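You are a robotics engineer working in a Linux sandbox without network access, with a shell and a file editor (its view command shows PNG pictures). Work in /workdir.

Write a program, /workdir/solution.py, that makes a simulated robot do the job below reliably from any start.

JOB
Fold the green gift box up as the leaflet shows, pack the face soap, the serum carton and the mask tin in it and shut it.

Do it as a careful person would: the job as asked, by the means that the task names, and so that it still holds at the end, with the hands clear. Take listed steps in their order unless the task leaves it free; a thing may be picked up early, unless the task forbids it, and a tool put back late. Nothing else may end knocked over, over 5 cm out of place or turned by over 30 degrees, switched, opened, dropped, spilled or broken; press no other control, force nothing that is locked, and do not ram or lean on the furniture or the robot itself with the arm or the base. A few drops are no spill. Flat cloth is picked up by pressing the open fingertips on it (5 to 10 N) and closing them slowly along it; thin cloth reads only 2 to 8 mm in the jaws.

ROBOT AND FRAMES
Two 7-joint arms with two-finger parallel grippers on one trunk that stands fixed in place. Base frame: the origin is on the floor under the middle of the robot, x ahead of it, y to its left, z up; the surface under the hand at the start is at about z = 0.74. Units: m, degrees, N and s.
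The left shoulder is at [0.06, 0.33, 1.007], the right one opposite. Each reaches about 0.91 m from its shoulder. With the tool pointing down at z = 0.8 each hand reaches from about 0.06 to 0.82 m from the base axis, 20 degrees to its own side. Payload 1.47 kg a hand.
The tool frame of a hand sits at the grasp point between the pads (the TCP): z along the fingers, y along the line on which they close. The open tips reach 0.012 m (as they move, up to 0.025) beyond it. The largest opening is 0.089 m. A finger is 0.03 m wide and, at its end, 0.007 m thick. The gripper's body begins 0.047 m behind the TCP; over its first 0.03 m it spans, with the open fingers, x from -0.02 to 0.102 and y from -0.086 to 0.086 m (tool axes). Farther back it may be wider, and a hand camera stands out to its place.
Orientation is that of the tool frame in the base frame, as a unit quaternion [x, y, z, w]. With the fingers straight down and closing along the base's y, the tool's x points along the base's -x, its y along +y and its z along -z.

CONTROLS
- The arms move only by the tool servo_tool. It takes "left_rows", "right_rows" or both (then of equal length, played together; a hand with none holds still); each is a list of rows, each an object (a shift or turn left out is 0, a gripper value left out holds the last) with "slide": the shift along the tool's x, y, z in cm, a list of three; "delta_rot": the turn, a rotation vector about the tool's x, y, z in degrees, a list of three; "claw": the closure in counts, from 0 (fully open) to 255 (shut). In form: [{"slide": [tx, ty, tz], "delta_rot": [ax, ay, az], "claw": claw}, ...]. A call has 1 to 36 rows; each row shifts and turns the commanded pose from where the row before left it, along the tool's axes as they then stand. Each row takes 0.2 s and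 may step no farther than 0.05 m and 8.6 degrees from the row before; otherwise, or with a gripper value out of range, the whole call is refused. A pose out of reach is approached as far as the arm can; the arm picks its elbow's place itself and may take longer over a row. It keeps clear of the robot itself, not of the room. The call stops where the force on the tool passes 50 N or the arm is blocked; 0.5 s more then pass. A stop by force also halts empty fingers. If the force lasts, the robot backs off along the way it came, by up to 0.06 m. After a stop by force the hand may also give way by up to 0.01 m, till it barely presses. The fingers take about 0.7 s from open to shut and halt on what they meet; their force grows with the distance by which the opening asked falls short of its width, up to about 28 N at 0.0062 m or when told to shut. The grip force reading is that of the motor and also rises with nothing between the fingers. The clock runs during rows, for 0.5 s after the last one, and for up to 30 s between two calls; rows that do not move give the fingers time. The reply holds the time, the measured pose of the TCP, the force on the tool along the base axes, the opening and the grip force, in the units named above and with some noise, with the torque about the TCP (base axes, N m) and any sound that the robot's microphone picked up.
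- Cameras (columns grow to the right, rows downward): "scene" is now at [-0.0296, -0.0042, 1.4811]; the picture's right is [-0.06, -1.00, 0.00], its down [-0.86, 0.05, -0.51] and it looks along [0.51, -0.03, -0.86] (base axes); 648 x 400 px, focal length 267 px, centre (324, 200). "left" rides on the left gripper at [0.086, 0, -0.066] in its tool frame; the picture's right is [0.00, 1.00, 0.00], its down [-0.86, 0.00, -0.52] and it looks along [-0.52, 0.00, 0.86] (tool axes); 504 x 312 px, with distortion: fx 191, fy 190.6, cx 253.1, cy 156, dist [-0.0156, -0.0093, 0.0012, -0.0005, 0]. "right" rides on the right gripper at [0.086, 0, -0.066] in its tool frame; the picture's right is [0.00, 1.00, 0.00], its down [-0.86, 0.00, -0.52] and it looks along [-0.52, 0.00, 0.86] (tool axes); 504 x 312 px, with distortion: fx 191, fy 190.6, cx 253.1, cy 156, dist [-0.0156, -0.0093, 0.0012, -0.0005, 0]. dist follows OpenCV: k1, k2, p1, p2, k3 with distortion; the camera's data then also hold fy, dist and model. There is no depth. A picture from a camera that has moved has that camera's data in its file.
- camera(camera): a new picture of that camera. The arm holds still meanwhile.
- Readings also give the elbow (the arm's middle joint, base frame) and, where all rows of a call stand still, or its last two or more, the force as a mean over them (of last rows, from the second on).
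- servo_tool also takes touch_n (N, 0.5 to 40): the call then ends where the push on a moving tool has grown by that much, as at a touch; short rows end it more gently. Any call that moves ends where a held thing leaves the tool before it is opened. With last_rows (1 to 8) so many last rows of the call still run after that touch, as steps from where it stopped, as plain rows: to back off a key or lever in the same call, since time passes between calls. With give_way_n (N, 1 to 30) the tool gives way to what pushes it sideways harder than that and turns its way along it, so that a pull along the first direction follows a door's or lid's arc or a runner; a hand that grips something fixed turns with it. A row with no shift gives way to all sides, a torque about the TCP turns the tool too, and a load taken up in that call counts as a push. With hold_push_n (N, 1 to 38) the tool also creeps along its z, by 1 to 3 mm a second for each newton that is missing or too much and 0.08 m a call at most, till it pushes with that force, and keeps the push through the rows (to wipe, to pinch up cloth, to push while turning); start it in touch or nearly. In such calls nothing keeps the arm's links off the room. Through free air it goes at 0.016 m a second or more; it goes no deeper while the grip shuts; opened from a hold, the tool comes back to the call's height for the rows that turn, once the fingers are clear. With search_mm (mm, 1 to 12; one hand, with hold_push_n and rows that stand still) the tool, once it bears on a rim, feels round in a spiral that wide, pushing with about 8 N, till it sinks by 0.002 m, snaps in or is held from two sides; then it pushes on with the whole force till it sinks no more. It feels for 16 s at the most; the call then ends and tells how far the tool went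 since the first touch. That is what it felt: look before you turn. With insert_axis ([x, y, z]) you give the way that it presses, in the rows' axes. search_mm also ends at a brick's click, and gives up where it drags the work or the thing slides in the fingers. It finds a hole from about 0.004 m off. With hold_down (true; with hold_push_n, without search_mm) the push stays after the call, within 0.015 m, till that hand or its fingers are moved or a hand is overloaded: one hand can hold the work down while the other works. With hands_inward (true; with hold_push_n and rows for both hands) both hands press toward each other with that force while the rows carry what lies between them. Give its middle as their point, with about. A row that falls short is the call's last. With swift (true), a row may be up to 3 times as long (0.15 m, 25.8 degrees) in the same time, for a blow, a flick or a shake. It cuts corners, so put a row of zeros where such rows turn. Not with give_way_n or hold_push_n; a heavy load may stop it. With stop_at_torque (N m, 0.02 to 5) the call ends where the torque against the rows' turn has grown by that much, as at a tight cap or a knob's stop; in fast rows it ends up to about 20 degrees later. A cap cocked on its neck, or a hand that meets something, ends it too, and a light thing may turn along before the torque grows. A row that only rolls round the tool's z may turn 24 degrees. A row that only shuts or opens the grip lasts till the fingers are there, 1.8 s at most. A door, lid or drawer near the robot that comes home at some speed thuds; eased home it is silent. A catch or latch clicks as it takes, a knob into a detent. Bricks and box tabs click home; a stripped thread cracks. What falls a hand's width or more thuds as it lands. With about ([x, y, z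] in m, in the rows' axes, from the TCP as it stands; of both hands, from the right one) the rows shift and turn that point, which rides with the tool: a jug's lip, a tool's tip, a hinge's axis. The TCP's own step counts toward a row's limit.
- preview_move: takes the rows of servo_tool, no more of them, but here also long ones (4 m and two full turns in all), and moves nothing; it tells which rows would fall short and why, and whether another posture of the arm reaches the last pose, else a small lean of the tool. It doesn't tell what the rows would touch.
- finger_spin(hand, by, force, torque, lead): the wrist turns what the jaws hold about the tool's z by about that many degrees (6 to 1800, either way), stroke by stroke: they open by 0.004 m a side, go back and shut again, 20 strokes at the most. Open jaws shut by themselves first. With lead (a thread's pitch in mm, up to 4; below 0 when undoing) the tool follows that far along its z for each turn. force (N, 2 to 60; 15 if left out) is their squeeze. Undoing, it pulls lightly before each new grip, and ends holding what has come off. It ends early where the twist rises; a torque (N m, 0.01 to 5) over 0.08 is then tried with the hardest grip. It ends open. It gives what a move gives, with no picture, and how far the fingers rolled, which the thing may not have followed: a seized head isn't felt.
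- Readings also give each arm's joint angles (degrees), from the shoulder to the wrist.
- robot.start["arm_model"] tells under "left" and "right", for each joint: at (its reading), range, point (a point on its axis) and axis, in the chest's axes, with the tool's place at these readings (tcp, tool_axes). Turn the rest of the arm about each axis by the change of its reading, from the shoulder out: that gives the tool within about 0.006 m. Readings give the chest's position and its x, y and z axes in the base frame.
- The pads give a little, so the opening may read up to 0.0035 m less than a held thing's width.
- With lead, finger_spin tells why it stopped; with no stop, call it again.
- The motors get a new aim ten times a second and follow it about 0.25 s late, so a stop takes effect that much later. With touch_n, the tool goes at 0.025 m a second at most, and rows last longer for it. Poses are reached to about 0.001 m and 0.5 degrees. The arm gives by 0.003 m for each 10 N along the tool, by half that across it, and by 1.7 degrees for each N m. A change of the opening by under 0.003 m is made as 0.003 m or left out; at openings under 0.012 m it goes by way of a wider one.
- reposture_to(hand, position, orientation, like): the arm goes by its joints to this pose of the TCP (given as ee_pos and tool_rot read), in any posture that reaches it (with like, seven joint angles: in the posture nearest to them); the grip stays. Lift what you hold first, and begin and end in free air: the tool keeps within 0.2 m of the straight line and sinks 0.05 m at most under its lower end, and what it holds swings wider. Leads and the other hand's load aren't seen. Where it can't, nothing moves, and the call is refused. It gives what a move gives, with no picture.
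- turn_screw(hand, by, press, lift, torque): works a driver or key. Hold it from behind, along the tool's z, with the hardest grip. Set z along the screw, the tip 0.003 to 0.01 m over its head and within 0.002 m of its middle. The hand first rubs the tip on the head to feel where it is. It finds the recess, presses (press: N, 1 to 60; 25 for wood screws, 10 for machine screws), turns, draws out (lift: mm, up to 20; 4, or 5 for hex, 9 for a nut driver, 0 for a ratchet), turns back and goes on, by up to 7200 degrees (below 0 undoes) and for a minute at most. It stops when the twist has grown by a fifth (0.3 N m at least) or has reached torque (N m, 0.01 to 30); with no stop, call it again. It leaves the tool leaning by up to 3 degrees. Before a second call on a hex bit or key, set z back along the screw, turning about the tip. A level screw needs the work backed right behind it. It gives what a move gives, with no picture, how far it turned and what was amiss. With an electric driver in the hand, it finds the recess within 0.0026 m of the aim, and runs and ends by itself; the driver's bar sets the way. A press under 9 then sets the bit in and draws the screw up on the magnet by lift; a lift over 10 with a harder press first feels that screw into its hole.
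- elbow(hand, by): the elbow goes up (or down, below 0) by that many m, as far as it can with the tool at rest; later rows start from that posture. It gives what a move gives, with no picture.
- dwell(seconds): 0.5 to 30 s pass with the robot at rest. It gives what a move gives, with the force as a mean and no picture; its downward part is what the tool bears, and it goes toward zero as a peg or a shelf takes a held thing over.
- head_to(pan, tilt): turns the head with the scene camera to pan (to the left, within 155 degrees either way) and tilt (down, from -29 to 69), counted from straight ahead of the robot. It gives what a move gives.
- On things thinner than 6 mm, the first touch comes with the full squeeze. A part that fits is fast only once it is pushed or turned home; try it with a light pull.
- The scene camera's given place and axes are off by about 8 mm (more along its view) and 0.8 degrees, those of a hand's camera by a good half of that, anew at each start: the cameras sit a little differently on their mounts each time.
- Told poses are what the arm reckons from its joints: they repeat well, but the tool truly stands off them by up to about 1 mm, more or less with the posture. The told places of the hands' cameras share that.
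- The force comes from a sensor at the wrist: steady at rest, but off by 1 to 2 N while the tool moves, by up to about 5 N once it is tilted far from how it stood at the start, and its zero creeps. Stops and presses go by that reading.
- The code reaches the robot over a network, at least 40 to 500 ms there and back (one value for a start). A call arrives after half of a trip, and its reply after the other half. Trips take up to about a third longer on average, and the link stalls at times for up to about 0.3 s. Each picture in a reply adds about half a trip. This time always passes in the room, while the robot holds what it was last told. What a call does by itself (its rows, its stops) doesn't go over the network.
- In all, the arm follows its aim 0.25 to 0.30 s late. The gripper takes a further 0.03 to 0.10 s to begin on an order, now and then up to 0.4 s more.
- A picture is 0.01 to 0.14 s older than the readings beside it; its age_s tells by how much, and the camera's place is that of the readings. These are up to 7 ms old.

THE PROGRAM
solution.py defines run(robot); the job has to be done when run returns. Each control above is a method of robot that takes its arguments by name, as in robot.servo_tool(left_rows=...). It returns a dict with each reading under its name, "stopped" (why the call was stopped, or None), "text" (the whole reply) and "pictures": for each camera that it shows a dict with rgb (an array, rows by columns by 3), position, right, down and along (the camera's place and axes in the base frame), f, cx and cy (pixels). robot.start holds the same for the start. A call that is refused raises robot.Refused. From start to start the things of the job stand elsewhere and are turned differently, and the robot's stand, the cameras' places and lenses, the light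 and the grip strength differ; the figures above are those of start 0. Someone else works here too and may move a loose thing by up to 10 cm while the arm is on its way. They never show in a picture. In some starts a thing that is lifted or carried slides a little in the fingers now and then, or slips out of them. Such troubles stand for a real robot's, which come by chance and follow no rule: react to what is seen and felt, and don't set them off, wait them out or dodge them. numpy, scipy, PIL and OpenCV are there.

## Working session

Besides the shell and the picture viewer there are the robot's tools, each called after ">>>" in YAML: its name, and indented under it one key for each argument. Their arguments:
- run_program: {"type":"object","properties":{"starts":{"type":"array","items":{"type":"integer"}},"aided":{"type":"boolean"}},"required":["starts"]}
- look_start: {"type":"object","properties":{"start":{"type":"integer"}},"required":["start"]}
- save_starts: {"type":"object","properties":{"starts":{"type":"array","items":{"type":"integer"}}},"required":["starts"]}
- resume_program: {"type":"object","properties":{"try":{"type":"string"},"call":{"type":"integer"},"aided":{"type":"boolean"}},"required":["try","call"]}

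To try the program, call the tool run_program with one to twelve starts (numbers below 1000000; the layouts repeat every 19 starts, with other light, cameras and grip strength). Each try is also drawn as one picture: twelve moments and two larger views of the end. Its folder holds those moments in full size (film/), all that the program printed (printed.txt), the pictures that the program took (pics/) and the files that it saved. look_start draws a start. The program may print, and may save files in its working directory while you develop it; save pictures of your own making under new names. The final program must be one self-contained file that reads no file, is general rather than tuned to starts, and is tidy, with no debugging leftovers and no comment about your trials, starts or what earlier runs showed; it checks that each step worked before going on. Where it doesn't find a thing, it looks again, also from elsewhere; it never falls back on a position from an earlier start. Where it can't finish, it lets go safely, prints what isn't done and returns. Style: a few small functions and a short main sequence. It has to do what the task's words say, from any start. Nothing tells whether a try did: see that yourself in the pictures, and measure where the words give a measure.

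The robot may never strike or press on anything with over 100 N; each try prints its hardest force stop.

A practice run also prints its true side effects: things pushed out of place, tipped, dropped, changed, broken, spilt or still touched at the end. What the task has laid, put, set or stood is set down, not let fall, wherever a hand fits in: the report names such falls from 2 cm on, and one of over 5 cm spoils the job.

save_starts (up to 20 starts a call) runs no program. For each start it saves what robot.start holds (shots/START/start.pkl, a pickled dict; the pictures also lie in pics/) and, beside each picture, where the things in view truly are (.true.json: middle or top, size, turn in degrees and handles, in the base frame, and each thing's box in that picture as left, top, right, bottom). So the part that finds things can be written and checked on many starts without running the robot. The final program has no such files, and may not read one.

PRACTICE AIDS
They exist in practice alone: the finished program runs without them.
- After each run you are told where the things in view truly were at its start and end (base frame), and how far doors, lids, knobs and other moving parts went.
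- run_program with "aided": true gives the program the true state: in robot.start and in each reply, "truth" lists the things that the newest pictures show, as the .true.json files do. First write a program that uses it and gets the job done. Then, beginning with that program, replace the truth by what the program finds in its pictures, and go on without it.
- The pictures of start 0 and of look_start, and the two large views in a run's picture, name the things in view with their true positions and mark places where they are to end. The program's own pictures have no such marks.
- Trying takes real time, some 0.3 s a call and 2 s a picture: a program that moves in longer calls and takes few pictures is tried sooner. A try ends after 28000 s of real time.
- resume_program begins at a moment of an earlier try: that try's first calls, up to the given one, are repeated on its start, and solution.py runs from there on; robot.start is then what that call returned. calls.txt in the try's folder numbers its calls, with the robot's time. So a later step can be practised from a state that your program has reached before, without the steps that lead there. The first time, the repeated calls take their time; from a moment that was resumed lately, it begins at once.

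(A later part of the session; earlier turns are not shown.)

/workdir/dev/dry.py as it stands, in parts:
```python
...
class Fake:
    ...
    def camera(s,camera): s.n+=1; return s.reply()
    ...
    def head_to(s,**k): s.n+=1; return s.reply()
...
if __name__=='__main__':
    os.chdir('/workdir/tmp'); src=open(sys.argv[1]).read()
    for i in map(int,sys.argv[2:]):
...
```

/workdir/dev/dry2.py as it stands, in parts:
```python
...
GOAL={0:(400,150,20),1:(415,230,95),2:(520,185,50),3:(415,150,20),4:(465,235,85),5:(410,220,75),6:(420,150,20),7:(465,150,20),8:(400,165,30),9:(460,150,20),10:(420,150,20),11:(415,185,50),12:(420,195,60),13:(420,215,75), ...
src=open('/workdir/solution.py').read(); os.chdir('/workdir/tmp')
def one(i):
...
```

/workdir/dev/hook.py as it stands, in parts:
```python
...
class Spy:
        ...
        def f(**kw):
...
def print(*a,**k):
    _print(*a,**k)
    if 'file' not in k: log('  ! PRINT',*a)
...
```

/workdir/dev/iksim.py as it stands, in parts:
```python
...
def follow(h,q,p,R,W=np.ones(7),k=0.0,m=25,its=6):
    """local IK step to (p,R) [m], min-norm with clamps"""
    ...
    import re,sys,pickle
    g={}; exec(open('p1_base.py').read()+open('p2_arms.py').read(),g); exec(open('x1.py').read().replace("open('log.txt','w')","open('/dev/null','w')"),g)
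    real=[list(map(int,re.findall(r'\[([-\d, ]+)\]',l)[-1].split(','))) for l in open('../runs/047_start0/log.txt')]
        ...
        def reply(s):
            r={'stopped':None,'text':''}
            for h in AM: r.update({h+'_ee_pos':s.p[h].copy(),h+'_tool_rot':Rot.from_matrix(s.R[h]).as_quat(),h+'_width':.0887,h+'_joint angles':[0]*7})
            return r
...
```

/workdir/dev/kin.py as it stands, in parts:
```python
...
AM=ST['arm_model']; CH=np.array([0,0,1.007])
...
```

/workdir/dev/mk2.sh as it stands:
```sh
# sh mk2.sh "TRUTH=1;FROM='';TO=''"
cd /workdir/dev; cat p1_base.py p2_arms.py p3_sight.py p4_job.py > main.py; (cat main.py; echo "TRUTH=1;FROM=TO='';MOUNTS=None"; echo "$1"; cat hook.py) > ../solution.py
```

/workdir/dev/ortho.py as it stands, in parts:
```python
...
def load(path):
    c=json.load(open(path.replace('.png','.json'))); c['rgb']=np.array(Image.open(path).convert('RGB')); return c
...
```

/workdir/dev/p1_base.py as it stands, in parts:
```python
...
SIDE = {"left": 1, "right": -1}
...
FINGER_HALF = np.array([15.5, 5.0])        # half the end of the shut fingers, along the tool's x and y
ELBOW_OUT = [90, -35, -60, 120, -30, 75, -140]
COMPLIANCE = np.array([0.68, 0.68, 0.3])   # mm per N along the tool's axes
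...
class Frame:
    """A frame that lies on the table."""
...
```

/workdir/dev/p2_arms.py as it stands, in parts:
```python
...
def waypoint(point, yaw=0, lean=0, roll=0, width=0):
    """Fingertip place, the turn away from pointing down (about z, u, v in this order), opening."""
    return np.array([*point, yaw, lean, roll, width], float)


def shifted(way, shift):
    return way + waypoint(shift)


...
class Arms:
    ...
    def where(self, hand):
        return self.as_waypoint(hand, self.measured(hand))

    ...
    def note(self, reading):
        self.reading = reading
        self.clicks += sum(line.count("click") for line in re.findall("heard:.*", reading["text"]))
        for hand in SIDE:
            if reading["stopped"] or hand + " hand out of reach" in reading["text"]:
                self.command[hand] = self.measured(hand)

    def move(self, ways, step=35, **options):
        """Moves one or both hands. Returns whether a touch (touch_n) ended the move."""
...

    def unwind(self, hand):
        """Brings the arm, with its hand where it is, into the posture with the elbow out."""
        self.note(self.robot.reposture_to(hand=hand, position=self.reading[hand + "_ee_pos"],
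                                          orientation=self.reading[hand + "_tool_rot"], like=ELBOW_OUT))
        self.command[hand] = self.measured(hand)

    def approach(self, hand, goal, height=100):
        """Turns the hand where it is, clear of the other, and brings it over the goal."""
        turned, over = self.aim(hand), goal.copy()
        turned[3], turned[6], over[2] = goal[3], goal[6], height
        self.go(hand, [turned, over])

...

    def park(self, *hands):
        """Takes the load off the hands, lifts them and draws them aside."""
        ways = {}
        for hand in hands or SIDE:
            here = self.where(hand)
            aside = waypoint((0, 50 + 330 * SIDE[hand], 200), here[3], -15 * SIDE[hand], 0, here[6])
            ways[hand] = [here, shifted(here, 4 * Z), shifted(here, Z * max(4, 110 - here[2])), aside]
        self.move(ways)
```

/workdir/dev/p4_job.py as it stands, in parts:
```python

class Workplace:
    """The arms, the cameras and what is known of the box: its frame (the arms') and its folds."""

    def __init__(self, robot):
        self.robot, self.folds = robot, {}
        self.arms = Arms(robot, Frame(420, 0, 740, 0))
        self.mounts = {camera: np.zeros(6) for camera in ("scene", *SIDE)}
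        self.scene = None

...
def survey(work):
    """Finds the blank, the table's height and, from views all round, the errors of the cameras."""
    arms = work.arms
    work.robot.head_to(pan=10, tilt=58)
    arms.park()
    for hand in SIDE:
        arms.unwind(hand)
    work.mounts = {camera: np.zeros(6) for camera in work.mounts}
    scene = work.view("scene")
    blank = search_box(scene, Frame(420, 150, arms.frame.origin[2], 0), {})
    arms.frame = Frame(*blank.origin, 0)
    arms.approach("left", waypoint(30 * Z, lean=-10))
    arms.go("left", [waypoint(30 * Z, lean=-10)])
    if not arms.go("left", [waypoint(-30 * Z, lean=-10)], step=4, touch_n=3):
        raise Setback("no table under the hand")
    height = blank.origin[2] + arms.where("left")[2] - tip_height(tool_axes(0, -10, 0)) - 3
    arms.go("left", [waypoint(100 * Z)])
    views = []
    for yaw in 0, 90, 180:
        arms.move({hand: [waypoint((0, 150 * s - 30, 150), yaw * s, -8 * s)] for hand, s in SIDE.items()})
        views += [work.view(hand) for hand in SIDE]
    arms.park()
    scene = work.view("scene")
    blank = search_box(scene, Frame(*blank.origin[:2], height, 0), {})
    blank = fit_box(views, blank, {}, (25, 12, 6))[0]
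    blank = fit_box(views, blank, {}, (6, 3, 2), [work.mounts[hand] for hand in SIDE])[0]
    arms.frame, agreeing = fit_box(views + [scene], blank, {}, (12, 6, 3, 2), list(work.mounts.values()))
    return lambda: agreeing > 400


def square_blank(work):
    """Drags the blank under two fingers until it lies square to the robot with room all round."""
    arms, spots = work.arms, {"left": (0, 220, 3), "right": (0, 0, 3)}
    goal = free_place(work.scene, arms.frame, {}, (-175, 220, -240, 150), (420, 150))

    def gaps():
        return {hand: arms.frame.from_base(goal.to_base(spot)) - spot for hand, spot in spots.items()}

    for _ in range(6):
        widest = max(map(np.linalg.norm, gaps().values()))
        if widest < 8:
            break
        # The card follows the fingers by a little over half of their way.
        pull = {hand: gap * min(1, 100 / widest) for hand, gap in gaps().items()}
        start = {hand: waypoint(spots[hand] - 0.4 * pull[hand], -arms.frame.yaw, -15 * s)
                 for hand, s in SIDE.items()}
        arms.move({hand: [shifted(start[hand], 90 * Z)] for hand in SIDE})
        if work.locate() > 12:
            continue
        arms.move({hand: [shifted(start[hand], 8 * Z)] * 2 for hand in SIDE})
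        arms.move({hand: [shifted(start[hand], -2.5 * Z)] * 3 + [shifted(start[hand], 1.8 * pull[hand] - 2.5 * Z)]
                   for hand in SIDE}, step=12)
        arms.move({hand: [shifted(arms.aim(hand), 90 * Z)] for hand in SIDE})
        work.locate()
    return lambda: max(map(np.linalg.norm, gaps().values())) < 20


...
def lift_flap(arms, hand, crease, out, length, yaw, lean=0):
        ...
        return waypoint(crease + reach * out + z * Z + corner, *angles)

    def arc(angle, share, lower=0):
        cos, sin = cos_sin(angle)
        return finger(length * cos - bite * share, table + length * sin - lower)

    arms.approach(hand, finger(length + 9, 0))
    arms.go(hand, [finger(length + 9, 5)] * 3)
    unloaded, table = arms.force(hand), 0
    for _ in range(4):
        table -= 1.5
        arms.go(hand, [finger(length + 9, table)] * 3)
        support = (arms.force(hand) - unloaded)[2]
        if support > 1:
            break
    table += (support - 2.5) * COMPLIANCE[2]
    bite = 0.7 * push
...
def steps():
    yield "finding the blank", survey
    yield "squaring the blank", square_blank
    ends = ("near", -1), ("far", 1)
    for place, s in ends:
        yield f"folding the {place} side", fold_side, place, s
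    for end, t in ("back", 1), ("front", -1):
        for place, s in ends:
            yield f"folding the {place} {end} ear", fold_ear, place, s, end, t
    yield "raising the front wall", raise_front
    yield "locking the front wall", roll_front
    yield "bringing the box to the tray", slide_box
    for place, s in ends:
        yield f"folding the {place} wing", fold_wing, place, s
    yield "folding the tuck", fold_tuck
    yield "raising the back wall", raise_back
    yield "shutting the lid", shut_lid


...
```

```bash
cd /workdir/dev; python3 - <<'E'
import re
s=open('p2_arms.py').read()
old=s[s.index('    def unwind(self, hand):'):s.index('    def approach(')]
s=s.replace(old,'')
old=s[s.index('    def park(self'):]
new='''    def park(self):
        """Takes the load off the hands, lifts them, draws them aside and sets the elbows out."""
        ways = {}
        for hand, s in SIDE.items():
            here = self.where(hand)
            aside = waypoint((0, 50 + 330 * s, 200), 0, -15 * s, 0, here[6])
            ways[hand] = [here, shifted(here, 4 * Z), shifted(here, Z * max(4, 110 - here[2])),
                          np.r_[aside[:3], here[3], aside[4:]], aside]
        self.move(ways)
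        for hand in SIDE:
            tcp, axes = self.command[hand]
            self.note(self.robot.reposture_to(hand=hand, position=(tcp / 1000).tolist(), like=ELBOW_OUT[hand],
                                              orientation=Rotation.from_matrix(axes).as_quat().tolist()))
'''
s=s.replace(old,new)
open('p2_arms.py','w').write(s)
s=open('p1_base.py').read()
s=s.replace('ELBOW_OUT = [90, -35, -60, 120, -30, 75, -140]','ELBOW_OUT = {"left": [65, -65, -73, 118, -46, 89, -170], "right": [-60, 35, 90, 135, -20, 60, -140]}')
open('p1_base.py','w').write(s)
s=open('p4_job.py').read()
s=s.replace('''    for hand in SIDE:
        arms.unwind(hand)
''','')
open('p4_job.py','w').write(s)
E
cat > dry3.py <<'E'
"""python3 dry3.py hand 'likes' starts... : IK simulation; per step min joint margin / max pose error"""
import sys,os,pickle,numpy as np
import dry
from iksim import follow,AM,Rot
from multiprocessing import Pool
GOAL={0:(400,150,20),1:(415,230,95),2:(520,185,50),3:(415,150,20),4:(465,235,85),5:(410,220,75),6:(420,150,20),7:(465,150,20),8:(400,165,30),9:(460,150,20),10:(420,150,20),11:(415,185,50),12:(420,195,60),13:(420,215,75),14:(420,285,145),15:(420,150,20),16:(420,150,20),17:(370,225,80),18:(425,255,120)}
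src=open('/workdir/solution.py').read(); os.chdir('/workdir/tmp')
HAND=sys.argv[1]
class Rec(dry.Fake):
    def __init__(s,i): s.rec=[]; dry.Fake.__init__(s,i)
    def check(s,moved):
        if HAND in moved: s.rec.append((s.tag,s.p[HAND].copy(),s.R[HAND].copy()))
    def reposture_to(s,hand,**k):
        if hand==HAND: s.rec.append((None,s.p[HAND].copy(),s.R[HAND].copy()))
        return s.reply()
def record(i):
    g={'DRY':True}; exec(src,g); f=Rec(i); Frame=g['Frame']
    def force(s,h):
        L=sys._getframe(1).f_locals
        if 'unloaded' not in L: return np.zeros(3)
        return L['out']*18+[0,0,2.5] if 'out' in L else -L['push']
    g['Arms'].force=force; g['Workplace'].is_folded=lambda *a:True
    g['free_place']=lambda *a: Frame(GOAL[i][0],GOAL[i][2],740,0)
    w=g['Workplace'](g['Spy'](f)); w.arms.frame=Frame(*GOAL[i][:2],740,0); w.arms.clicks=2; w.arms.width=lambda h:3
    w.arms.park(); f.rec=f.rec[-1:]
    for st in g['_steps']():
        if st[1].__name__ in ('survey','square_blank','pack') or (os.environ.get('ONLY') and not any(k in st[0] for k in os.environ['ONLY'].split(',')+['to the tray'])): continue
        f.tag=''.join(x[0] for x in st[0].split() if x!='the'); st[1](w,*st[2:]); w.arms.park()
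    return f.rec
def one(a):
    i,likes=a; rec=record(i); rg=np.array(AM[HAND]['range']); out=[]
    for like in likes:
        res={}; q=like
        for tag,p,R in rec:
            if tag is None: q,e=follow(HAND,like,p,R,its=40); q0=q; continue
            q,e=follow(HAND,q,p,R); m=np.minimum(q-rg[:,0],rg[:,1]-q)
            r=res.setdefault(tag,[999,0,0])
            if m.min()<r[0]: r[:2]=m.min(),m.argmin()+1
            r[2]=max(r[2],e*1000)
        out.append(f'{i} {np.round(q0).astype(int).tolist()} '.replace(', ',',')+' '.join(f'{t}:J{r[1]}={r[0]:.0f}'+(f'!{r[2]:.0f}' if r[2]>1.5 else '') for t,r in res.items() if r[0]<float(os.environ.get('M',8)) or r[2]>1.5))
    return out
likes=eval(sys.argv[2])
with Pool(2) as p: R=p.map(one,[(int(i),likes) for i in sys.argv[3:]])
for k in range(len(likes)):
    for r in R: print(r[k])
E
sh mk2.sh; time python3 dry3.py right "[[10,-20,0,135,0,60,-150],[-30,10,55,135,0,55,-150],[-60,35,90,135,-20,60,-140],[-82,43,114,134,-31,60,-129],[-60,70,100,135,-50,80,-110],[74,-52,-63,138,-34,68,-146]]" 0 2 14 17
```

```text
0 [30,-28,-25,143,4,61,-175] fnfe:J7=0!2 fffe:J7=0 lfw:J7=0 bbtt:J7=0 fnw:J7=0 ffw:J7=0 ft:J7=0 rbw:J7=1 sl:J7=0
2 [91,-10,-83,120,6,59,-175] fns:J7=8 ffs:J7=8 fnbe:J7=8 ffbe:J7=8 fnfe:J7=0 fffe:J7=0 rfw:J7=0 lfw:J7=0 bbtt:J7=0!5 fnw:J7=6 ffw:J1=0!57 ft:J1=0!57 rbw:J7=6 sl:J7=0
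14 [21,-16,0,136,17,56,-168] lfw:J7=0!4 bbtt:J7=6 fnw:J7=5 ffw:J7=7 ft:J7=7 rbw:J7=7 sl:J7=0
17 [19,-30,-5,147,14,60,-173] fnfe:J7=0 lfw:J7=0!55 bbtt:J7=1 fnw:J7=4 ffw:J7=2 ft:J7=2 rbw:J7=3 sl:J7=0
0 [31,-28,-26,143,3,61,-175] fns:J7=0 ffs:J7=0 fnbe:J7=0 ffbe:J7=0 fnfe:J7=0!2 fffe:J7=0 rfw:J7=7 lfw:J7=0 bbtt:J7=0 fnw:J7=0 ffw:J7=0 ft:J7=0 rbw:J7=2 sl:J7=0
2 [91,-10,-83,120,6,59,-175] lfw:J7=0 bbtt:J7=0 fnw:J7=6 ffw:J1=0!57 ft:J1=0!57 rbw:J7=6 sl:J7=0
14 [-6,-17,25,135,26,58,-175] rfw:J3=0!64 lfw:J7=0 bbtt:J7=0 fnw:J7=1 ffw:J7=0 ft:J7=0 rbw:J7=0 sl:J7=0
17 [14,-30,-1,147,16,60,-174] fns:J7=0 ffs:J7=4 fnbe:J7=4 ffbe:J7=4 fnfe:J3=0!11 fffe:J7=2 rfw:J7=0!63 lfw:J7=0!55 bbtt:J7=0 fnw:J7=3 ffw:J7=0 ft:J7=0 rbw:J7=1 sl:J7=0
0 [-109,52,122,141,-30,69,-145] fns:J3=0!31 rfw:J3=0!47 lfw:J7=3 bbtt:J7=0 fnw:J3=0
2 [-80,37,98,119,-25,63,-151] 
14 [-89,38,118,135,-24,58,-136] rfw:J3=0!64 fnw:J3=4
17 [-105,51,128,146,-28,65,-136] fns:J7=2 rfw:J3=0!63 bbtt:J7=0!58 fnw:J3=0
0 [-104,58,120,141,-36,72,-140] fns:J3=0!31 rfw:J7=0!47 lfw:J7=0 fnw:J3=0
2 [-78,45,99,118,-33,67,-145] 
14 [-83,44,115,135,-31,61,-130] rfw:J3=0!64
17 [-101,56,125,145,-34,68,-132] rfw:J3=0!63 fnw:J3=0
0 [-90,79,119,138,-52,88,-126] 
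2 [-70,71,107,116,-56,85,-130] 
14 [-69,69,113,132,-53,79,-113] 
17 [-85,77,121,143,-50,84,-117] 
0 [73,-54,-58,141,-32,70,-144] fns:J7=0 fnfe:J1=0 fffe:J1=1 rfw:J7=0 lfw:J1=0 bbtt:J1=0 ffw:J1=0 ft:J1=0
2 [101,-40,-82,119,-28,65,-149] fns:J1=0!111 ffs:J1=0 fnbe:J1=0 ffbe:J1=0 fnfe:J1=0 fffe:J1=0 rfw:J1=0 lfw:J1=0!11 bbtt:J1=0!44 ffw:J1=0!57 ft:J1=0!57
14 [93,-40,-63,135,-26,59,-134] fns:J1=0!309 fnfe:J1=0!32 fffe:J1=0!80 rfw:J7=0 lfw:J1=0!198 bbtt:J1=0!205 ffw:J1=0!228 ft:J1=0!228
17 [75,-52,-52,146,-29,65,-136] fns:J1=0 fnfe:J1=0 fffe:J1=0 rfw:J7=0 lfw:J1=0!55 bbtt:J7=0!28 ffw:J1=0!68 ft:J1=0!68 rbw:J1=0!38
real	0m21.361s
user	0m38.464s
sys	0m0.226s
```

```bash
cd /workdir/dev; python3 dry3.py right "[[-70,70,110,135,-50,80,-120],[-60,85,105,135,-60,90,-110]]" 0 1 2 3 4 5 7 9 13 14 17 18 | awk 'NF>2'; echo; python3 dry3.py left "[[65,-65,-73,118,-46,89,-170],[80,-85,-70,118,-60,100,-160],[-100,80,110,118,-60,100,-160]]" 0 2 4 14 17 18
```

```text
4 [-74,70,111,126,-53,81,-123] fnw:J7=0
0 [-84,90,121,137,-58,97,-121] lfw:J2=4 fnw:J7=0 sl:J2=3
2 [-66,82,112,115,-64,95,-125] lfw:J2=8 sl:J2=5
3 [-82,89,120,134,-59,97,-121] lfw:J2=4 fnw:J7=0 sl:J2=3
4 [-68,83,115,125,-62,92,-117] sl:J2=7
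5 [-75,86,119,135,-59,93,-114] sl:J2=7
7 [-76,86,117,125,-62,97,-125] lfw:J2=5 sl:J2=3
9 [-77,86,117,126,-61,97,-124] lfw:J2=5 sl:J2=3
13 [-74,85,118,133,-60,93,-115] sl:J2=7

0 [64,-65,-64,134,-40,83,-157] fns:J7=2 ffs:J7=2 fnbe:J7=2 ffbe:J7=2 fnfe:J7=2 fffe:J7=2 rfw:J7=2 lfw:J3=0!169 bbtt:J7=2 fnw:J7=0!110 rbw:J7=6 sl:J7=0
2 [88,-59,-80,110,-44,83,-161] fns:J7=0 ffs:J7=0 fnbe:J7=0 ffbe:J7=0 fnfe:J7=0 fffe:J7=0 rfw:J7=0 lfw:J7=0 bbtt:J7=0 rbw:J1=0!56 sl:J7=0
4 [75,-62,-74,117,-44,86,-164] fns:J7=0 ffs:J7=0 fnbe:J7=0 ffbe:J7=0 fnfe:J7=0 fffe:J7=0 rfw:J7=0 lfw:J7=0 bbtt:J7=0 fnw:J7=7 rbw:J1=0 sl:J7=0
14 [66,-65,-72,118,-45,91,-172] fns:J2=0 ffs:J7=0 fnbe:J7=0 ffbe:J7=0 fnfe:J2=0 fffe:J2=0 rfw:J2=0 lfw:J2=0 bbtt:J7=0 fnw:J7=0 ffw:J7=3 ft:J7=3 rbw:J7=0 sl:J7=0
17 [56,-68,-64,133,-42,89,-165] fns:J7=0 ffs:J7=0 fnbe:J7=0 ffbe:J7=0 fnfe:J7=0 fffe:J7=0 rfw:J7=0 lfw:J7=0 bbtt:J7=0 rbw:J7=0 sl:J7=0
18 [67,-65,-72,120,-44,89,-169] fns:J7=0 ffs:J7=0 fnbe:J7=0 ffbe:J7=0 fnfe:J7=0 fffe:J7=0 rfw:J7=0 lfw:J7=0 bbtt:J7=0 fnw:J7=3 ffw:J7=5 ft:J7=6 rbw:J7=0!152 sl:J7=0
0 [75,-84,-61,132,-53,98,-145] rbw:J1=0!33 sl:J2=0
2 [94,-78,-70,108,-59,98,-152] fns:J7=6 ffs:J7=6 fnbe:J7=6 ffbe:J7=6 fnfe:J7=6 fffe:J7=6 rfw:J7=6 lfw:J7=6 bbtt:J7=6 rbw:J1=0!57 sl:J2=2
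4 [83,-81,-67,115,-57,100,-154] fns:J7=1 ffs:J7=1 fnbe:J7=1 ffbe:J7=1 fnfe:J7=1 fffe:J7=1 rfw:J7=1 lfw:J7=0 bbtt:J7=0 rbw:J1=5 sl:J2=1
14 [73,-83,-65,116,-57,105,-162] fns:J2=0 ffs:J7=0 fnbe:J7=0 ffbe:J7=0 fnfe:J2=0 fffe:J2=0 rfw:J2=0 lfw:J2=0 bbtt:J7=0 rbw:J7=4 sl:J7=0
17 [66,-86,-60,131,-53,103,-154] fns:J7=2 ffs:J7=2 fnbe:J7=2 ffbe:J7=2 fnfe:J7=2 fffe:J7=2 rfw:J7=2 lfw:J7=2 bbtt:J7=2 rbw:J2=7 sl:J2=0
18 [75,-83,-65,118,-57,103,-159] fns:J7=0 ffs:J7=0 fnbe:J7=0 ffbe:J7=0 fnfe:J7=0 fffe:J7=0 rfw:J7=0 lfw:J7=0 bbtt:J7=0 rbw:J7=7 sl:J2=1
0 [-106,82,118,132,-52,97,-146] sl:J2=3
2 [-87,76,109,108,-57,96,-152] fns:J7=5 ffs:J7=5 fnbe:J7=5 ffbe:J7=5 fnfe:J7=5 fffe:J7=5 rfw:J7=5 lfw:J7=5 bbtt:J7=5 sl:J7=6
4 [-98,79,112,115,-56,99,-155] fns:J7=0 ffs:J7=0 fnbe:J7=0 ffbe:J7=0 fnfe:J7=0 fffe:J7=0 rfw:J7=0 lfw:J7=0 bbtt:J7=0 sl:J7=4
14 [-108,82,114,116,-56,103,-163] fns:J2=0 ffs:J7=0 fnbe:J7=0 ffbe:J7=0 fnfe:J2=0 fffe:J2=0 rfw:J2=0 lfw:J2=0 bbtt:J7=0 rbw:J7=3 sl:J7=0
17 [-115,85,119,131,-52,102,-155] fns:J7=1 ffs:J7=1 fnbe:J7=1 ffbe:J7=1 fnfe:J7=1 fffe:J7=1 rfw:J7=1 lfw:J7=1 bbtt:J7=1 sl:J2=3
18 [-106,81,114,118,-56,102,-160] fns:J7=0 ffs:J7=0 fnbe:J7=0 ffbe:J7=0 fnfe:J7=0 fffe:J7=0 rfw:J7=0 lfw:J7=0 bbtt:J7=0 rbw:J7=6 sl:J7=1
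```

```bash
cd /workdir/dev; sed -i 's/aside = waypoint((0, 50 + 330 \* s, 200), 0, -15 \* s, 0, here\[6\])/aside = waypoint((0, 50 + 330 * s, 200), 10 * s, -15 * s, 0, here[6])/; s/like=ELBOW_OUT\[hand\]/like=ELBOW_OUT/' p2_arms.py; sed -i 's/^ELBOW_OUT = .*/ELBOW_OUT = [-85, 70, 110, 125, -50, 85, -140]/' p1_base.py; sh mk2.sh
python3 - <<'E'
s=open('dry3.py').read()
s=s.replace("res={}; q=like","res={}; q=like; j2=0").replace("r=res.setdefault","j2=max(j2,abs(q[1])); r=res.setdefault").replace("out.append(f'{i} {np.round(q0).astype(int).tolist()} '","out.append(f'{i} {np.round(q0).astype(int).tolist()} J2max{j2:.0f} '")
open('dry3.py','w').write(s)
E
for h in right left; do python3 dry3.py $h "[[-85,70,110,125,-50,85,-140]]" 0 1 2 3 4 5 7 13 14 17 18; done; sed -n 1,12p ../start0/pics/000_scene.true.json 2>/dev/null | head -3; python3 - <<'E'
import json,glob,collections
for i in range(19):
    T={}
    for c in ('scene','left','right'):
        for t in json.load(open(f'/workdir/shots/{i}/pics/000_{c}.true.json'))['things']: T[t['name']]=t
    print(i,[(n,[round(x,2) for x in t['centre']]) for n,t in T.items() if not any(k in n for k in ('gift box','soap','serum','tin','tray')) and 'centre' in t])
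E
```

```text
0 [-96,70,119,139,-46,81,-121] J2max89 fnw:J3=5
1 [-83,64,116,136,-46,75,-113] J2max83 
2 [-73,63,104,116,-49,78,-124] J2max92 
3 [-93,69,117,137,-47,81,-122] J2max90 fns:J7=4 fnw:J3=8
4 [-77,63,110,127,-48,76,-117] J2max87 
5 [-87,66,117,137,-46,77,-115] J2max84 
7 [-85,66,111,127,-48,80,-124] J2max92 
13 [-85,65,115,135,-47,76,-116] J2max85 
14 [-74,60,113,133,-46,71,-108] J2max78 
17 [-91,68,122,144,-44,77,-112] J2max80 fnw:J3=4
18 [-77,62,113,133,-47,73,-111] J2max81 
0 [-109,76,117,133,-48,92,-140] J2max110 sl:J7=7
1 [-110,76,114,123,-51,96,-149] J2max109 ffs:J7=0 fnbe:J7=0 ffbe:J7=0 rbw:J7=6 sl:J7=1
2 [-89,69,105,109,-52,91,-146] J2max106 ffs:J7=4 fnbe:J7=4 ffbe:J7=4 sl:J7=3
3 [-107,75,116,130,-49,91,-140] J2max109 sl:J7=7
4 [-101,73,109,116,-52,94,-149] J2max107 fns:J7=8 ffs:J7=0 fnbe:J7=0 ffbe:J7=0 fnfe:J7=8 fffe:J7=8 rfw:J7=8 lfw:J7=7 bbtt:J7=8 rbw:J7=7 sl:J7=1
5 [-110,76,115,126,-50,95,-147] J2max109 ffs:J7=1 fnbe:J7=1 ffbe:J7=1 sl:J7=3
7 [-98,72,111,122,-50,90,-141] J2max107 sl:J7=7
13 [-109,76,114,125,-50,95,-147] J2max109 ffs:J7=1 fnbe:J7=1 ffbe:J7=1 sl:J7=3
14 [-110,76,111,117,-53,99,-156] J2max118 fns:J7=1 ffs:J7=0 fnbe:J7=0 ffbe:J7=0 fnfe:J7=1 fffe:J7=1 rfw:J7=1 lfw:J7=1 bbtt:J7=1 rbw:J7=1 sl:J7=0
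17 [-118,80,118,132,-49,98,-148] J2max111 ffs:J7=0 fnbe:J7=0 ffbe:J7=0 rbw:J7=0 sl:J7=3
18 [-109,76,112,119,-52,97,-153] J2max113 fns:J7=5 ffs:J7=0 fnbe:J7=0 ffbe:J7=0 fnfe:J7=5 fffe:J7=5 rfw:J7=5 lfw:J7=5 bbtt:J7=5 rbw:J7=4 sl:J7=0
0 [('towel', [0.62, -0.44, 0.76])]
1 []
2 []
3 []
4 []
5 []
6 [('towel', [0.62, -0.49, 0.76])]
7 []
8 []
9 []
10 []
11 [('towel', [0.62, -0.39, 0.76])]
12 [('towel', [0.62, -0.34, 0.76])]
13 []
14 []
15 [('towel', [0.67, -0.44, 0.76])]
16 []
17 []
18 []
```

```bash
cd /workdir; python3 - <<'E'
import cv2,numpy as np
ims=[]
for i in range(19):
    im=cv2.resize(cv2.imread(f'shots/{i}/pics/000_scene.png'),(432,267),interpolation=cv2.INTER_AREA); cv2.putText(im,str(i),(5,20),0,.7,(0,0,255),2); ims.append(im)
ims.append(0*ims[0])
cv2.imwrite('tmp/m.png',np.vstack([np.hstack(ims[r*4:r*4+4]) for r in range(5)]))
E
```

```text
(no output)
```

View /workdir/tmp/m.png

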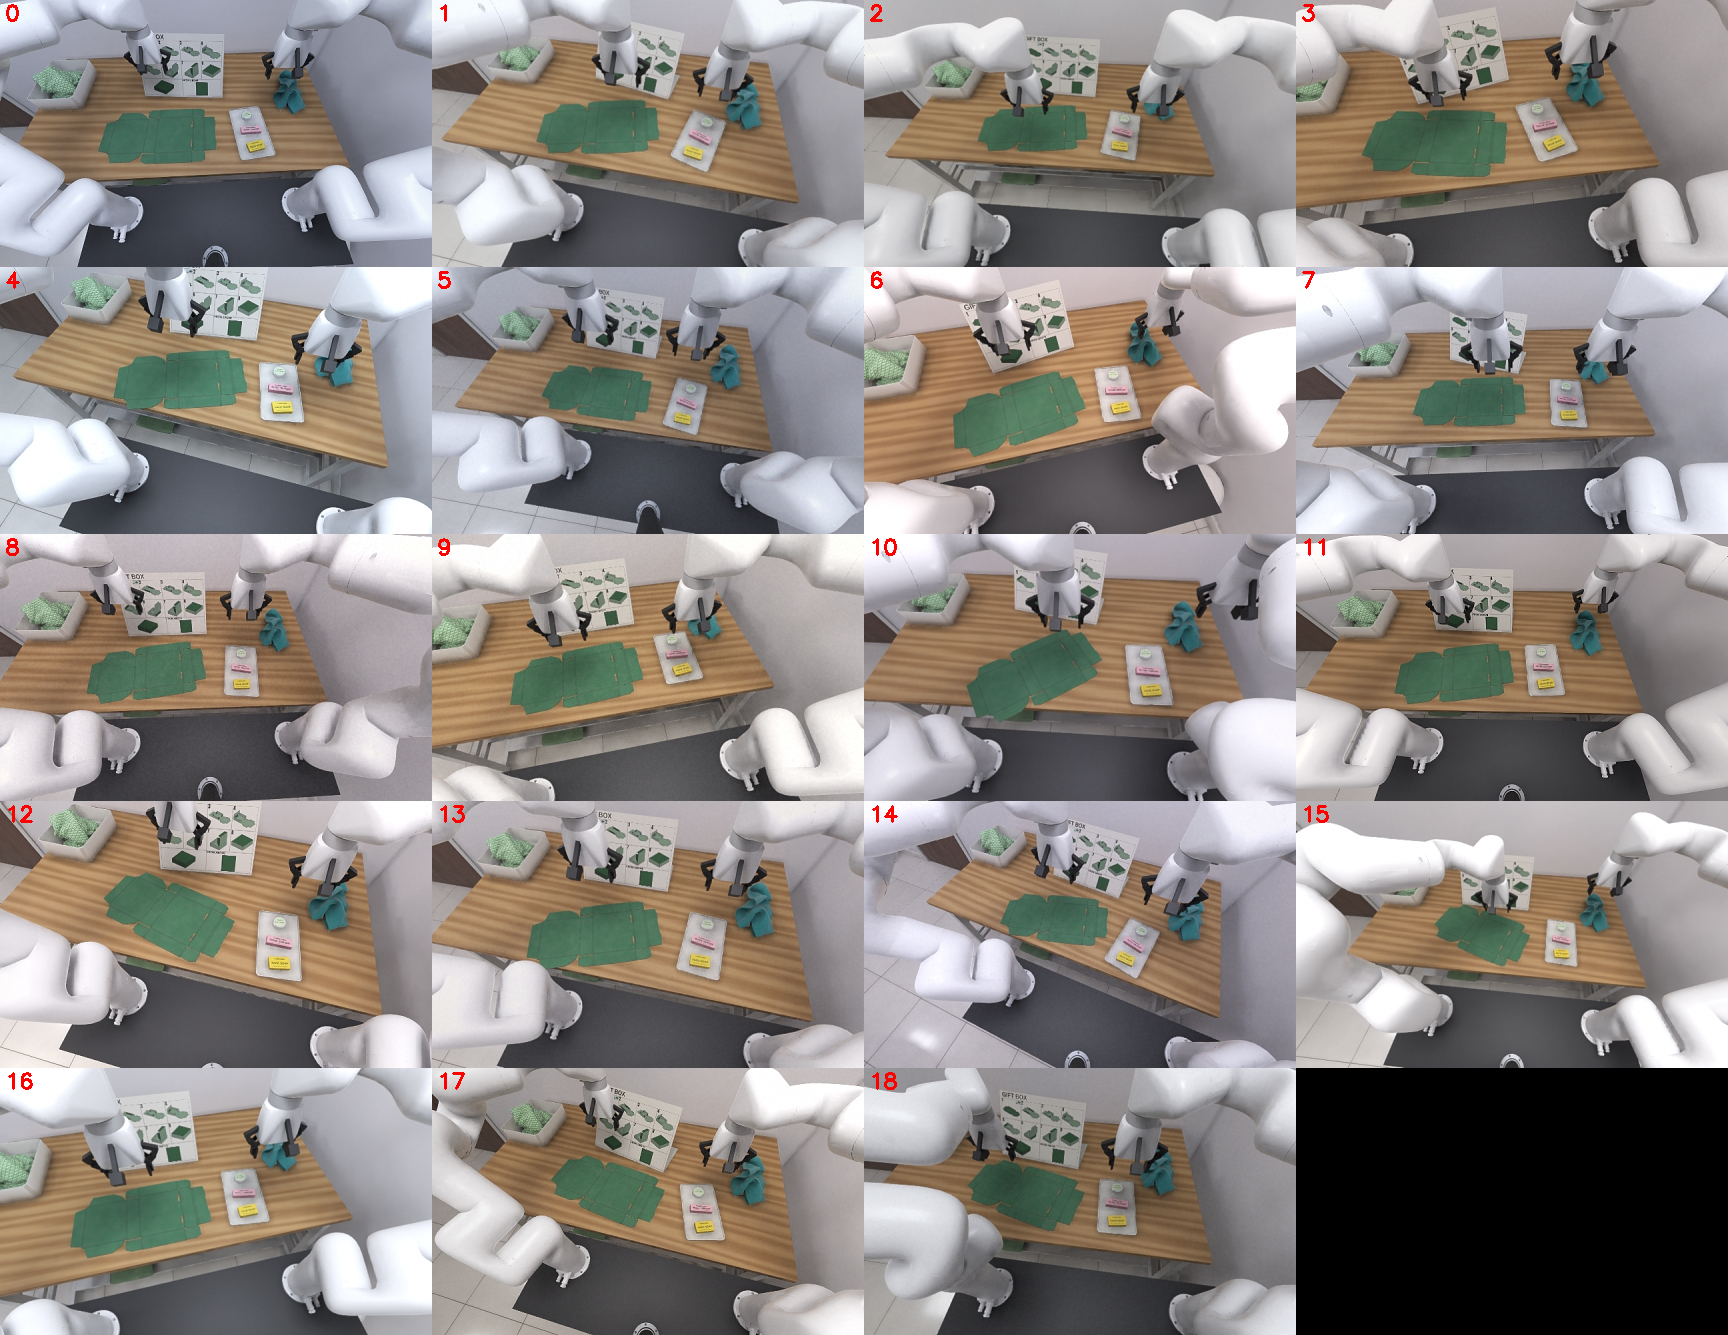

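```bash
cd /workdir; python3 - <<'E'
import cv2,numpy as np,pickle
ims=[]
for i in (0,3,8,9,14,16):
    p=pickle.load(open(f'shots/{i}/start.pkl','rb'))['pictures']['scene']
    row=[]
    for z in (0.0,0.74):
        x,y=np.meshgrid(np.arange(1.2,-.6,-.006),np.arange(0.1,-1.5,-.006),indexing='ij'); P=np.dstack([x,y,0*x+z])-p['position']
        d=np.maximum(P@np.array(p['along']),1e-3); u=p['f']*(P@np.array(p['right']))/d+p['cx']; v=p['f']*(P@np.array(p['down']))/d+p['cy']
        o=cv2.remap(np.array(p['rgb'])[...,::-1].copy(),u.astype('f4'),v.astype('f4'),1)
        for yy in (-.5,-.7,-.9): c=int((.1-yy)/.006); o[::6,c]=(0,0,255)
        o[200,::6]=(255,0,0); cv2.putText(o,f'{i} z={z}',(5,15),0,.5,(0,0,255),1); row.append(o)
    ims.append(np.vstack(row))
cv2.imwrite('tmp/m.png',np.hstack(ims))
E
```

```text
(no output)
```

View /workdir/tmp/m.png

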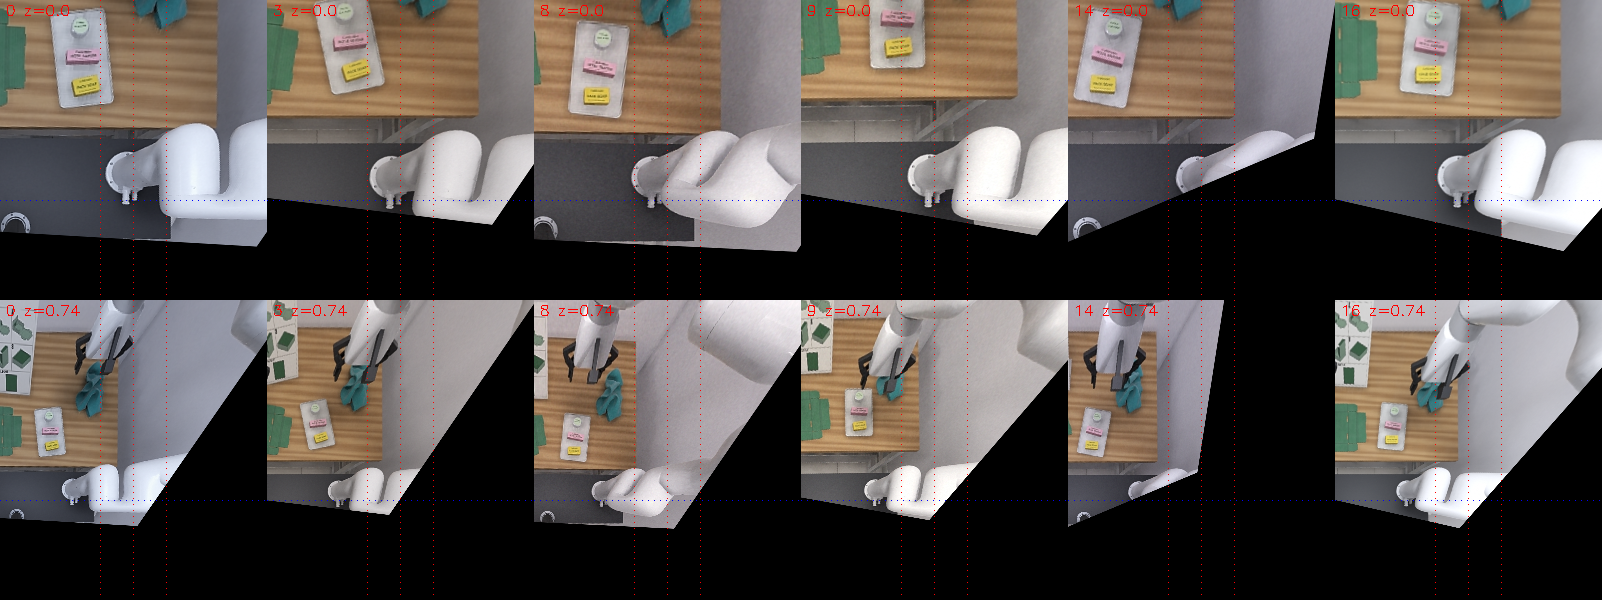

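```bash
cd /workdir; python3 - <<'E'
import cv2,numpy as np,pickle
ims=[]
for i in (14,8,17):
    s=cv2.imread(f'shots/{i}/pics/000_scene.png'); r=cv2.imread(f'shots/{i}/pics/000_right.png')
    r=cv2.copyMakeBorder(r,0,88,0,0,0)
    o=np.hstack([s,r]); g=cv2.cvtColor(o,cv2.COLOR_BGR2LAB); g[...,0]=cv2.createCLAHE(4,(8,3)).apply(g[...,0]); ims.append(cv2.cvtColor(g,cv2.COLOR_LAB2BGR))
cv2.imwrite('tmp/m.png',np.vstack(ims))
E
```

```text
(no output)
```

View /workdir/tmp/m.png

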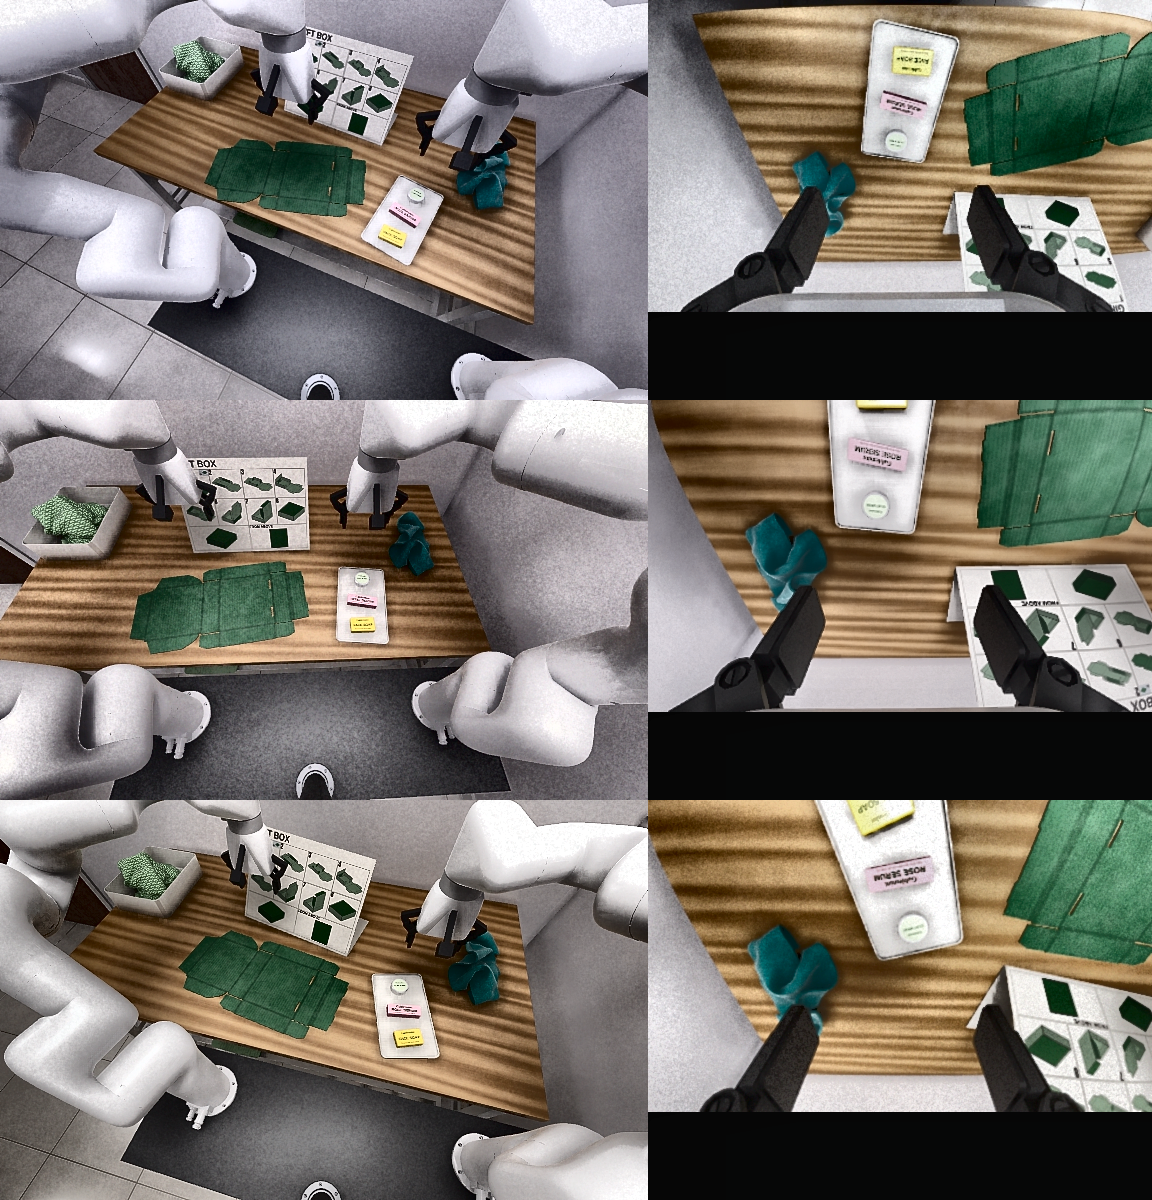

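```bash
cd /workdir; python3 - <<'E'
import numpy as np,pickle,cv2
def ray(p,u,v):
    K=np.array([[p['f'],0,p['cx']],[0,p.get('fy',p['f']),p['cy']],[0,0,1]]); x,y=cv2.undistortPoints(np.array([[[u,v]]],float),K,np.array(p.get('dist',[0]*5),float))[0,0]
    return np.array(p['position']),x*np.array(p['right'])+y*np.array(p['down'])+p['along']
def at(p,u,v,z=.74): o,d=ray(p,u,v); return np.round(o+d*(z-o[2])/d[2],3)
P=pickle.load(open('shots/8/start.pkl','rb'))['pictures']
o1,d1=ray(P['scene'],460,108); o2,d2=ray(P['right'],100,240)
t=np.linalg.solve(np.array([d1[:2],-d2[:2]]).T,(o2-o1)[:2]); print('corner 8',o1[:2]+t[0]*d1[:2],'table corner',at(P['scene'],429,86))
for i,c,t in ((14,(560,150),(535,121)),(17,(545,128),(518,104))):
    P=pickle.load(open(f'shots/{i}/start.pkl','rb'))['pictures']; o,d=ray(P['scene'],*c); print(i,'dir',d[1]/d[0],o,at(P['scene'],*t))
print('dir8',d1[1]/d1[0])
for i in range(19):
    s=pickle.load(open(f'shots/{i}/start.pkl','rb')); print(i,np.round(s['right_elbow'],2),end='; ')
E
```

```text
corner 8 [ 1.18823754 -0.88602029] table corner [ 0.945 -0.512  0.74 ]
14 dir -0.5828626942807293 [-0.0352  0.028   1.481 ] [ 1.015 -0.426  0.74 ]
17 dir -0.6685926988560683 [-0.0315  0.0173  1.4812] [ 0.999 -0.514  0.74 ]
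dir8 -0.7241492469427494
0 [ 0.11 -0.51  1.24]; 1 [ 0.08 -0.32  1.3 ]; 2 [ 0.08 -0.45  1.28]; 3 [ 0.06 -0.48  1.26]; 4 [ 0.09 -0.4   1.29]; 5 [ 0.05 -0.33  1.3 ]; 6 [ 0.07 -0.27  1.3 ]; 7 [ 0.04 -0.52  1.24]; 8 [ 0.08 -0.35  1.3 ]; 9 [ 0.07 -0.48  1.27]; 10 [ 0.03 -0.2   1.27]; 11 [ 0.18 -0.49  1.23]; 12 [ 0.09 -0.4   1.29]; 13 [ 0.08 -0.32  1.3 ]; 14 [ 0.05 -0.34  1.3 ]; 15 [ 0.15 -0.47  1.26]; 16 [ 0.04 -0.51  1.24]; 17 [ 0.08 -0.32  1.3 ]; 18 [ 0.05 -0.34  1.3 ]; 
```

```bash
cd /workdir; cat > solution.py <<'E'
import pickle
def run(robot):
    P=[]
    for pan in (-140,-90,140,90):
        robot.head_to(pan=pan,tilt=45); P.append(robot.camera(camera='scene')['pictures']['scene'])
    pickle.dump(P,open('P.pkl','wb'))
E
```

```text
(no output)
```

>>> run_program:
  starts: [14]
  aided: true

```text
start 14: the program ran to its end; ended at 11 s after 8 calls; force stops 0; side effects: none; picture: runs/048_start14/film.png
truly, at the start (base frame, m): green gift box middle [0.45, 0.279, 0.741], turned 15.0 degrees; face soap middle [0.336, -0.047, 0.754], turned -95.0 degrees; green gift box inside top [0.449, 0.28, 0.743], turned 15.0 degrees; serum carton middle [0.42, -0.063, 0.755], turned -106.0 degrees; mask tin middle [0.503, -0.08, 0.754], turned -101.0 degrees; white goods tray middle [0.42, -0.063, 0.745], turned -101.0 degrees; green gift box left side middle [0.332, 0.246, 0.741], turned to 0.0 degrees (shut 90.0, open 0.0); green gift box left back ear middle [0.302, 0.354, 0.741], turned to 0.0 degrees (shut 90.0, open 0.0); green gift box back wall middle [0.42, 0.387, 0.741], turned to -0.0 degrees (shut 90.0, open 0.0); green gift box left front ear middle [0.362, 0.138, 0.741], turned to -0.0 degrees (shut 90.0, open 0.0); green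 gift box front wall middle [0.479, 0.171, 0.741], turned to -0.0 degrees (shut 90.0, open 0.0); green gift box wall top middle [0.487, 0.143, 0.741], turned to -0.0 degrees (shut 90.0, open 0.0); green gift box inner wall middle [0.495, 0.115, 0.741], turned to -0.0 degrees (shut 90.0, open 0.0); green gift box right side middle [0.567, 0.311, 0.741], turned to 0.0 degrees (shut 90.0, open 0.0); green gift box left lid wing middle [0.282, 0.463, 0.741], turned to 0.0 degrees (shut 90.0, open 0.0); green gift box right back ear middle [0.537, 0.419, 0.741], turned to 0.0 degrees (shut 90.0, open 0.0)
truly, at the end (base frame, m): green gift box middle [0.45, 0.279, 0.741], turned 15.0 degrees; face soap middle [0.336, -0.047, 0.754], turned -95.0 degrees; green gift box inside top [0.449, 0.28, 0.743], turned 15.0 degrees; serum carton middle [0.42, -0.063, 0.755], turned -106.0 degrees; mask tin middle [0.503, -0.08, 0.754], turned -101.0 degrees; white goods tray middle [0.42, -0.063, 0.745], turned -101.0 degrees; green gift box left side middle [0.332, 0.246, 0.741], turned to 0.0 degrees (shut 90.0, open 0.0); green gift box left back ear middle [0.302, 0.354, 0.741], turned to 0.0 degrees (shut 90.0, open 0.0); green gift box back wall middle [0.42, 0.387, 0.741], turned to -0.0 degrees (shut 90.0, open 0.0); green gift box left front ear middle [0.362, 0.138, 0.741], turned to -0.0 degrees (shut 90.0, open 0.0); green gift box front wall middle [0.479, 0.171, 0.741], turned to -0.0 degrees (shut 90.0, open 0.0); green gift box wall top middle [0.487, 0.143, 0.741], turned to -0.0 degrees (shut 90.0, open 0.0); green gift box inner wall middle [0.495, 0.115, 0.741], turned to -0.0 degrees (shut 90.0, open 0.0); green gift box right side middle [0.567, 0.311, 0.741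], turned to 0.0 degrees (shut 90.0, open 0.0); green gift box left lid wing middle [0.282, 0.463, 0.741], turned to 0.0 degrees (shut 90.0, open 0.0); green gift box right back ear middle [0.537, 0.419, 0.741], turned to 0.0 degrees (shut 90.0, open 0.0)
truly, parts that move: green gift box left side turns from 90 (shut) to 0 (open) degrees: 0 at the start, 0 to 0 on the way, 0 at the end; green gift box left back ear turns from 90 (shut) to 0 (open) degrees: 0 at the start, 0 to 0 on the way, 0 at the end; green gift box back wall turns from 90 (shut) to 0 (open) degrees: -0 at the start, -0 to -0 on the way, -0 at the end; green gift box left front ear turns from 90 (shut) to 0 (open) degrees: -0 at the start, -0 to -0 on the way, -0 at the end; green gift box front wall turns from 90 (shut) to 0 (open) degrees: -0 at the start, -0 to -0 on the way, -0 at the end; green gift box wall top turns from 90 (shut) to 0 (open) degrees: -0 at the start, -0 to -0 on the way, -0 at the end; green gift box inner wall turns from 90 (shut) to 0 (open) degrees: -0 at the start, -0 to -0 on the way, -0 at the end; green gift box right side turns from 90 (shut) to 0 (open) degrees: 0 at the start, 0 to 0 on the way, 0 at the end
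```

```bash
cd /workdir; python3 - <<'E'
import cv2,numpy as np,pickle,glob
P=pickle.load(open(sorted(glob.glob('runs/*'))[-1]+'/P.pkl','rb'))
x,y=np.meshgrid(np.arange(.6,-2,-.008),np.arange(2,-1.5,-.008),indexing='ij'); ims=[]
for p in P:
    Q=np.dstack([x,y,0*x])-p['position']
    d=np.maximum(Q@np.array(p['along']),1e-3); u=p['f']*(Q@np.array(p['right']))/d+p['cx']; v=p['f']*(Q@np.array(p['down']))/d+p['cy']
    o=cv2.remap(np.array(p['rgb'])[...,::-1].copy(),u.astype('f4'),v.astype('f4'),1)
    for yy in (-.5,-.7,-.9,0,1): c=int((2-yy)/.008); o[::6,c]=(0,0,255)
    ims.append(o)
cv2.imwrite('tmp/m.png',np.vstack([np.hstack(ims[:2]),np.hstack(ims[2:])]))
E
```

```text
(no output)
```

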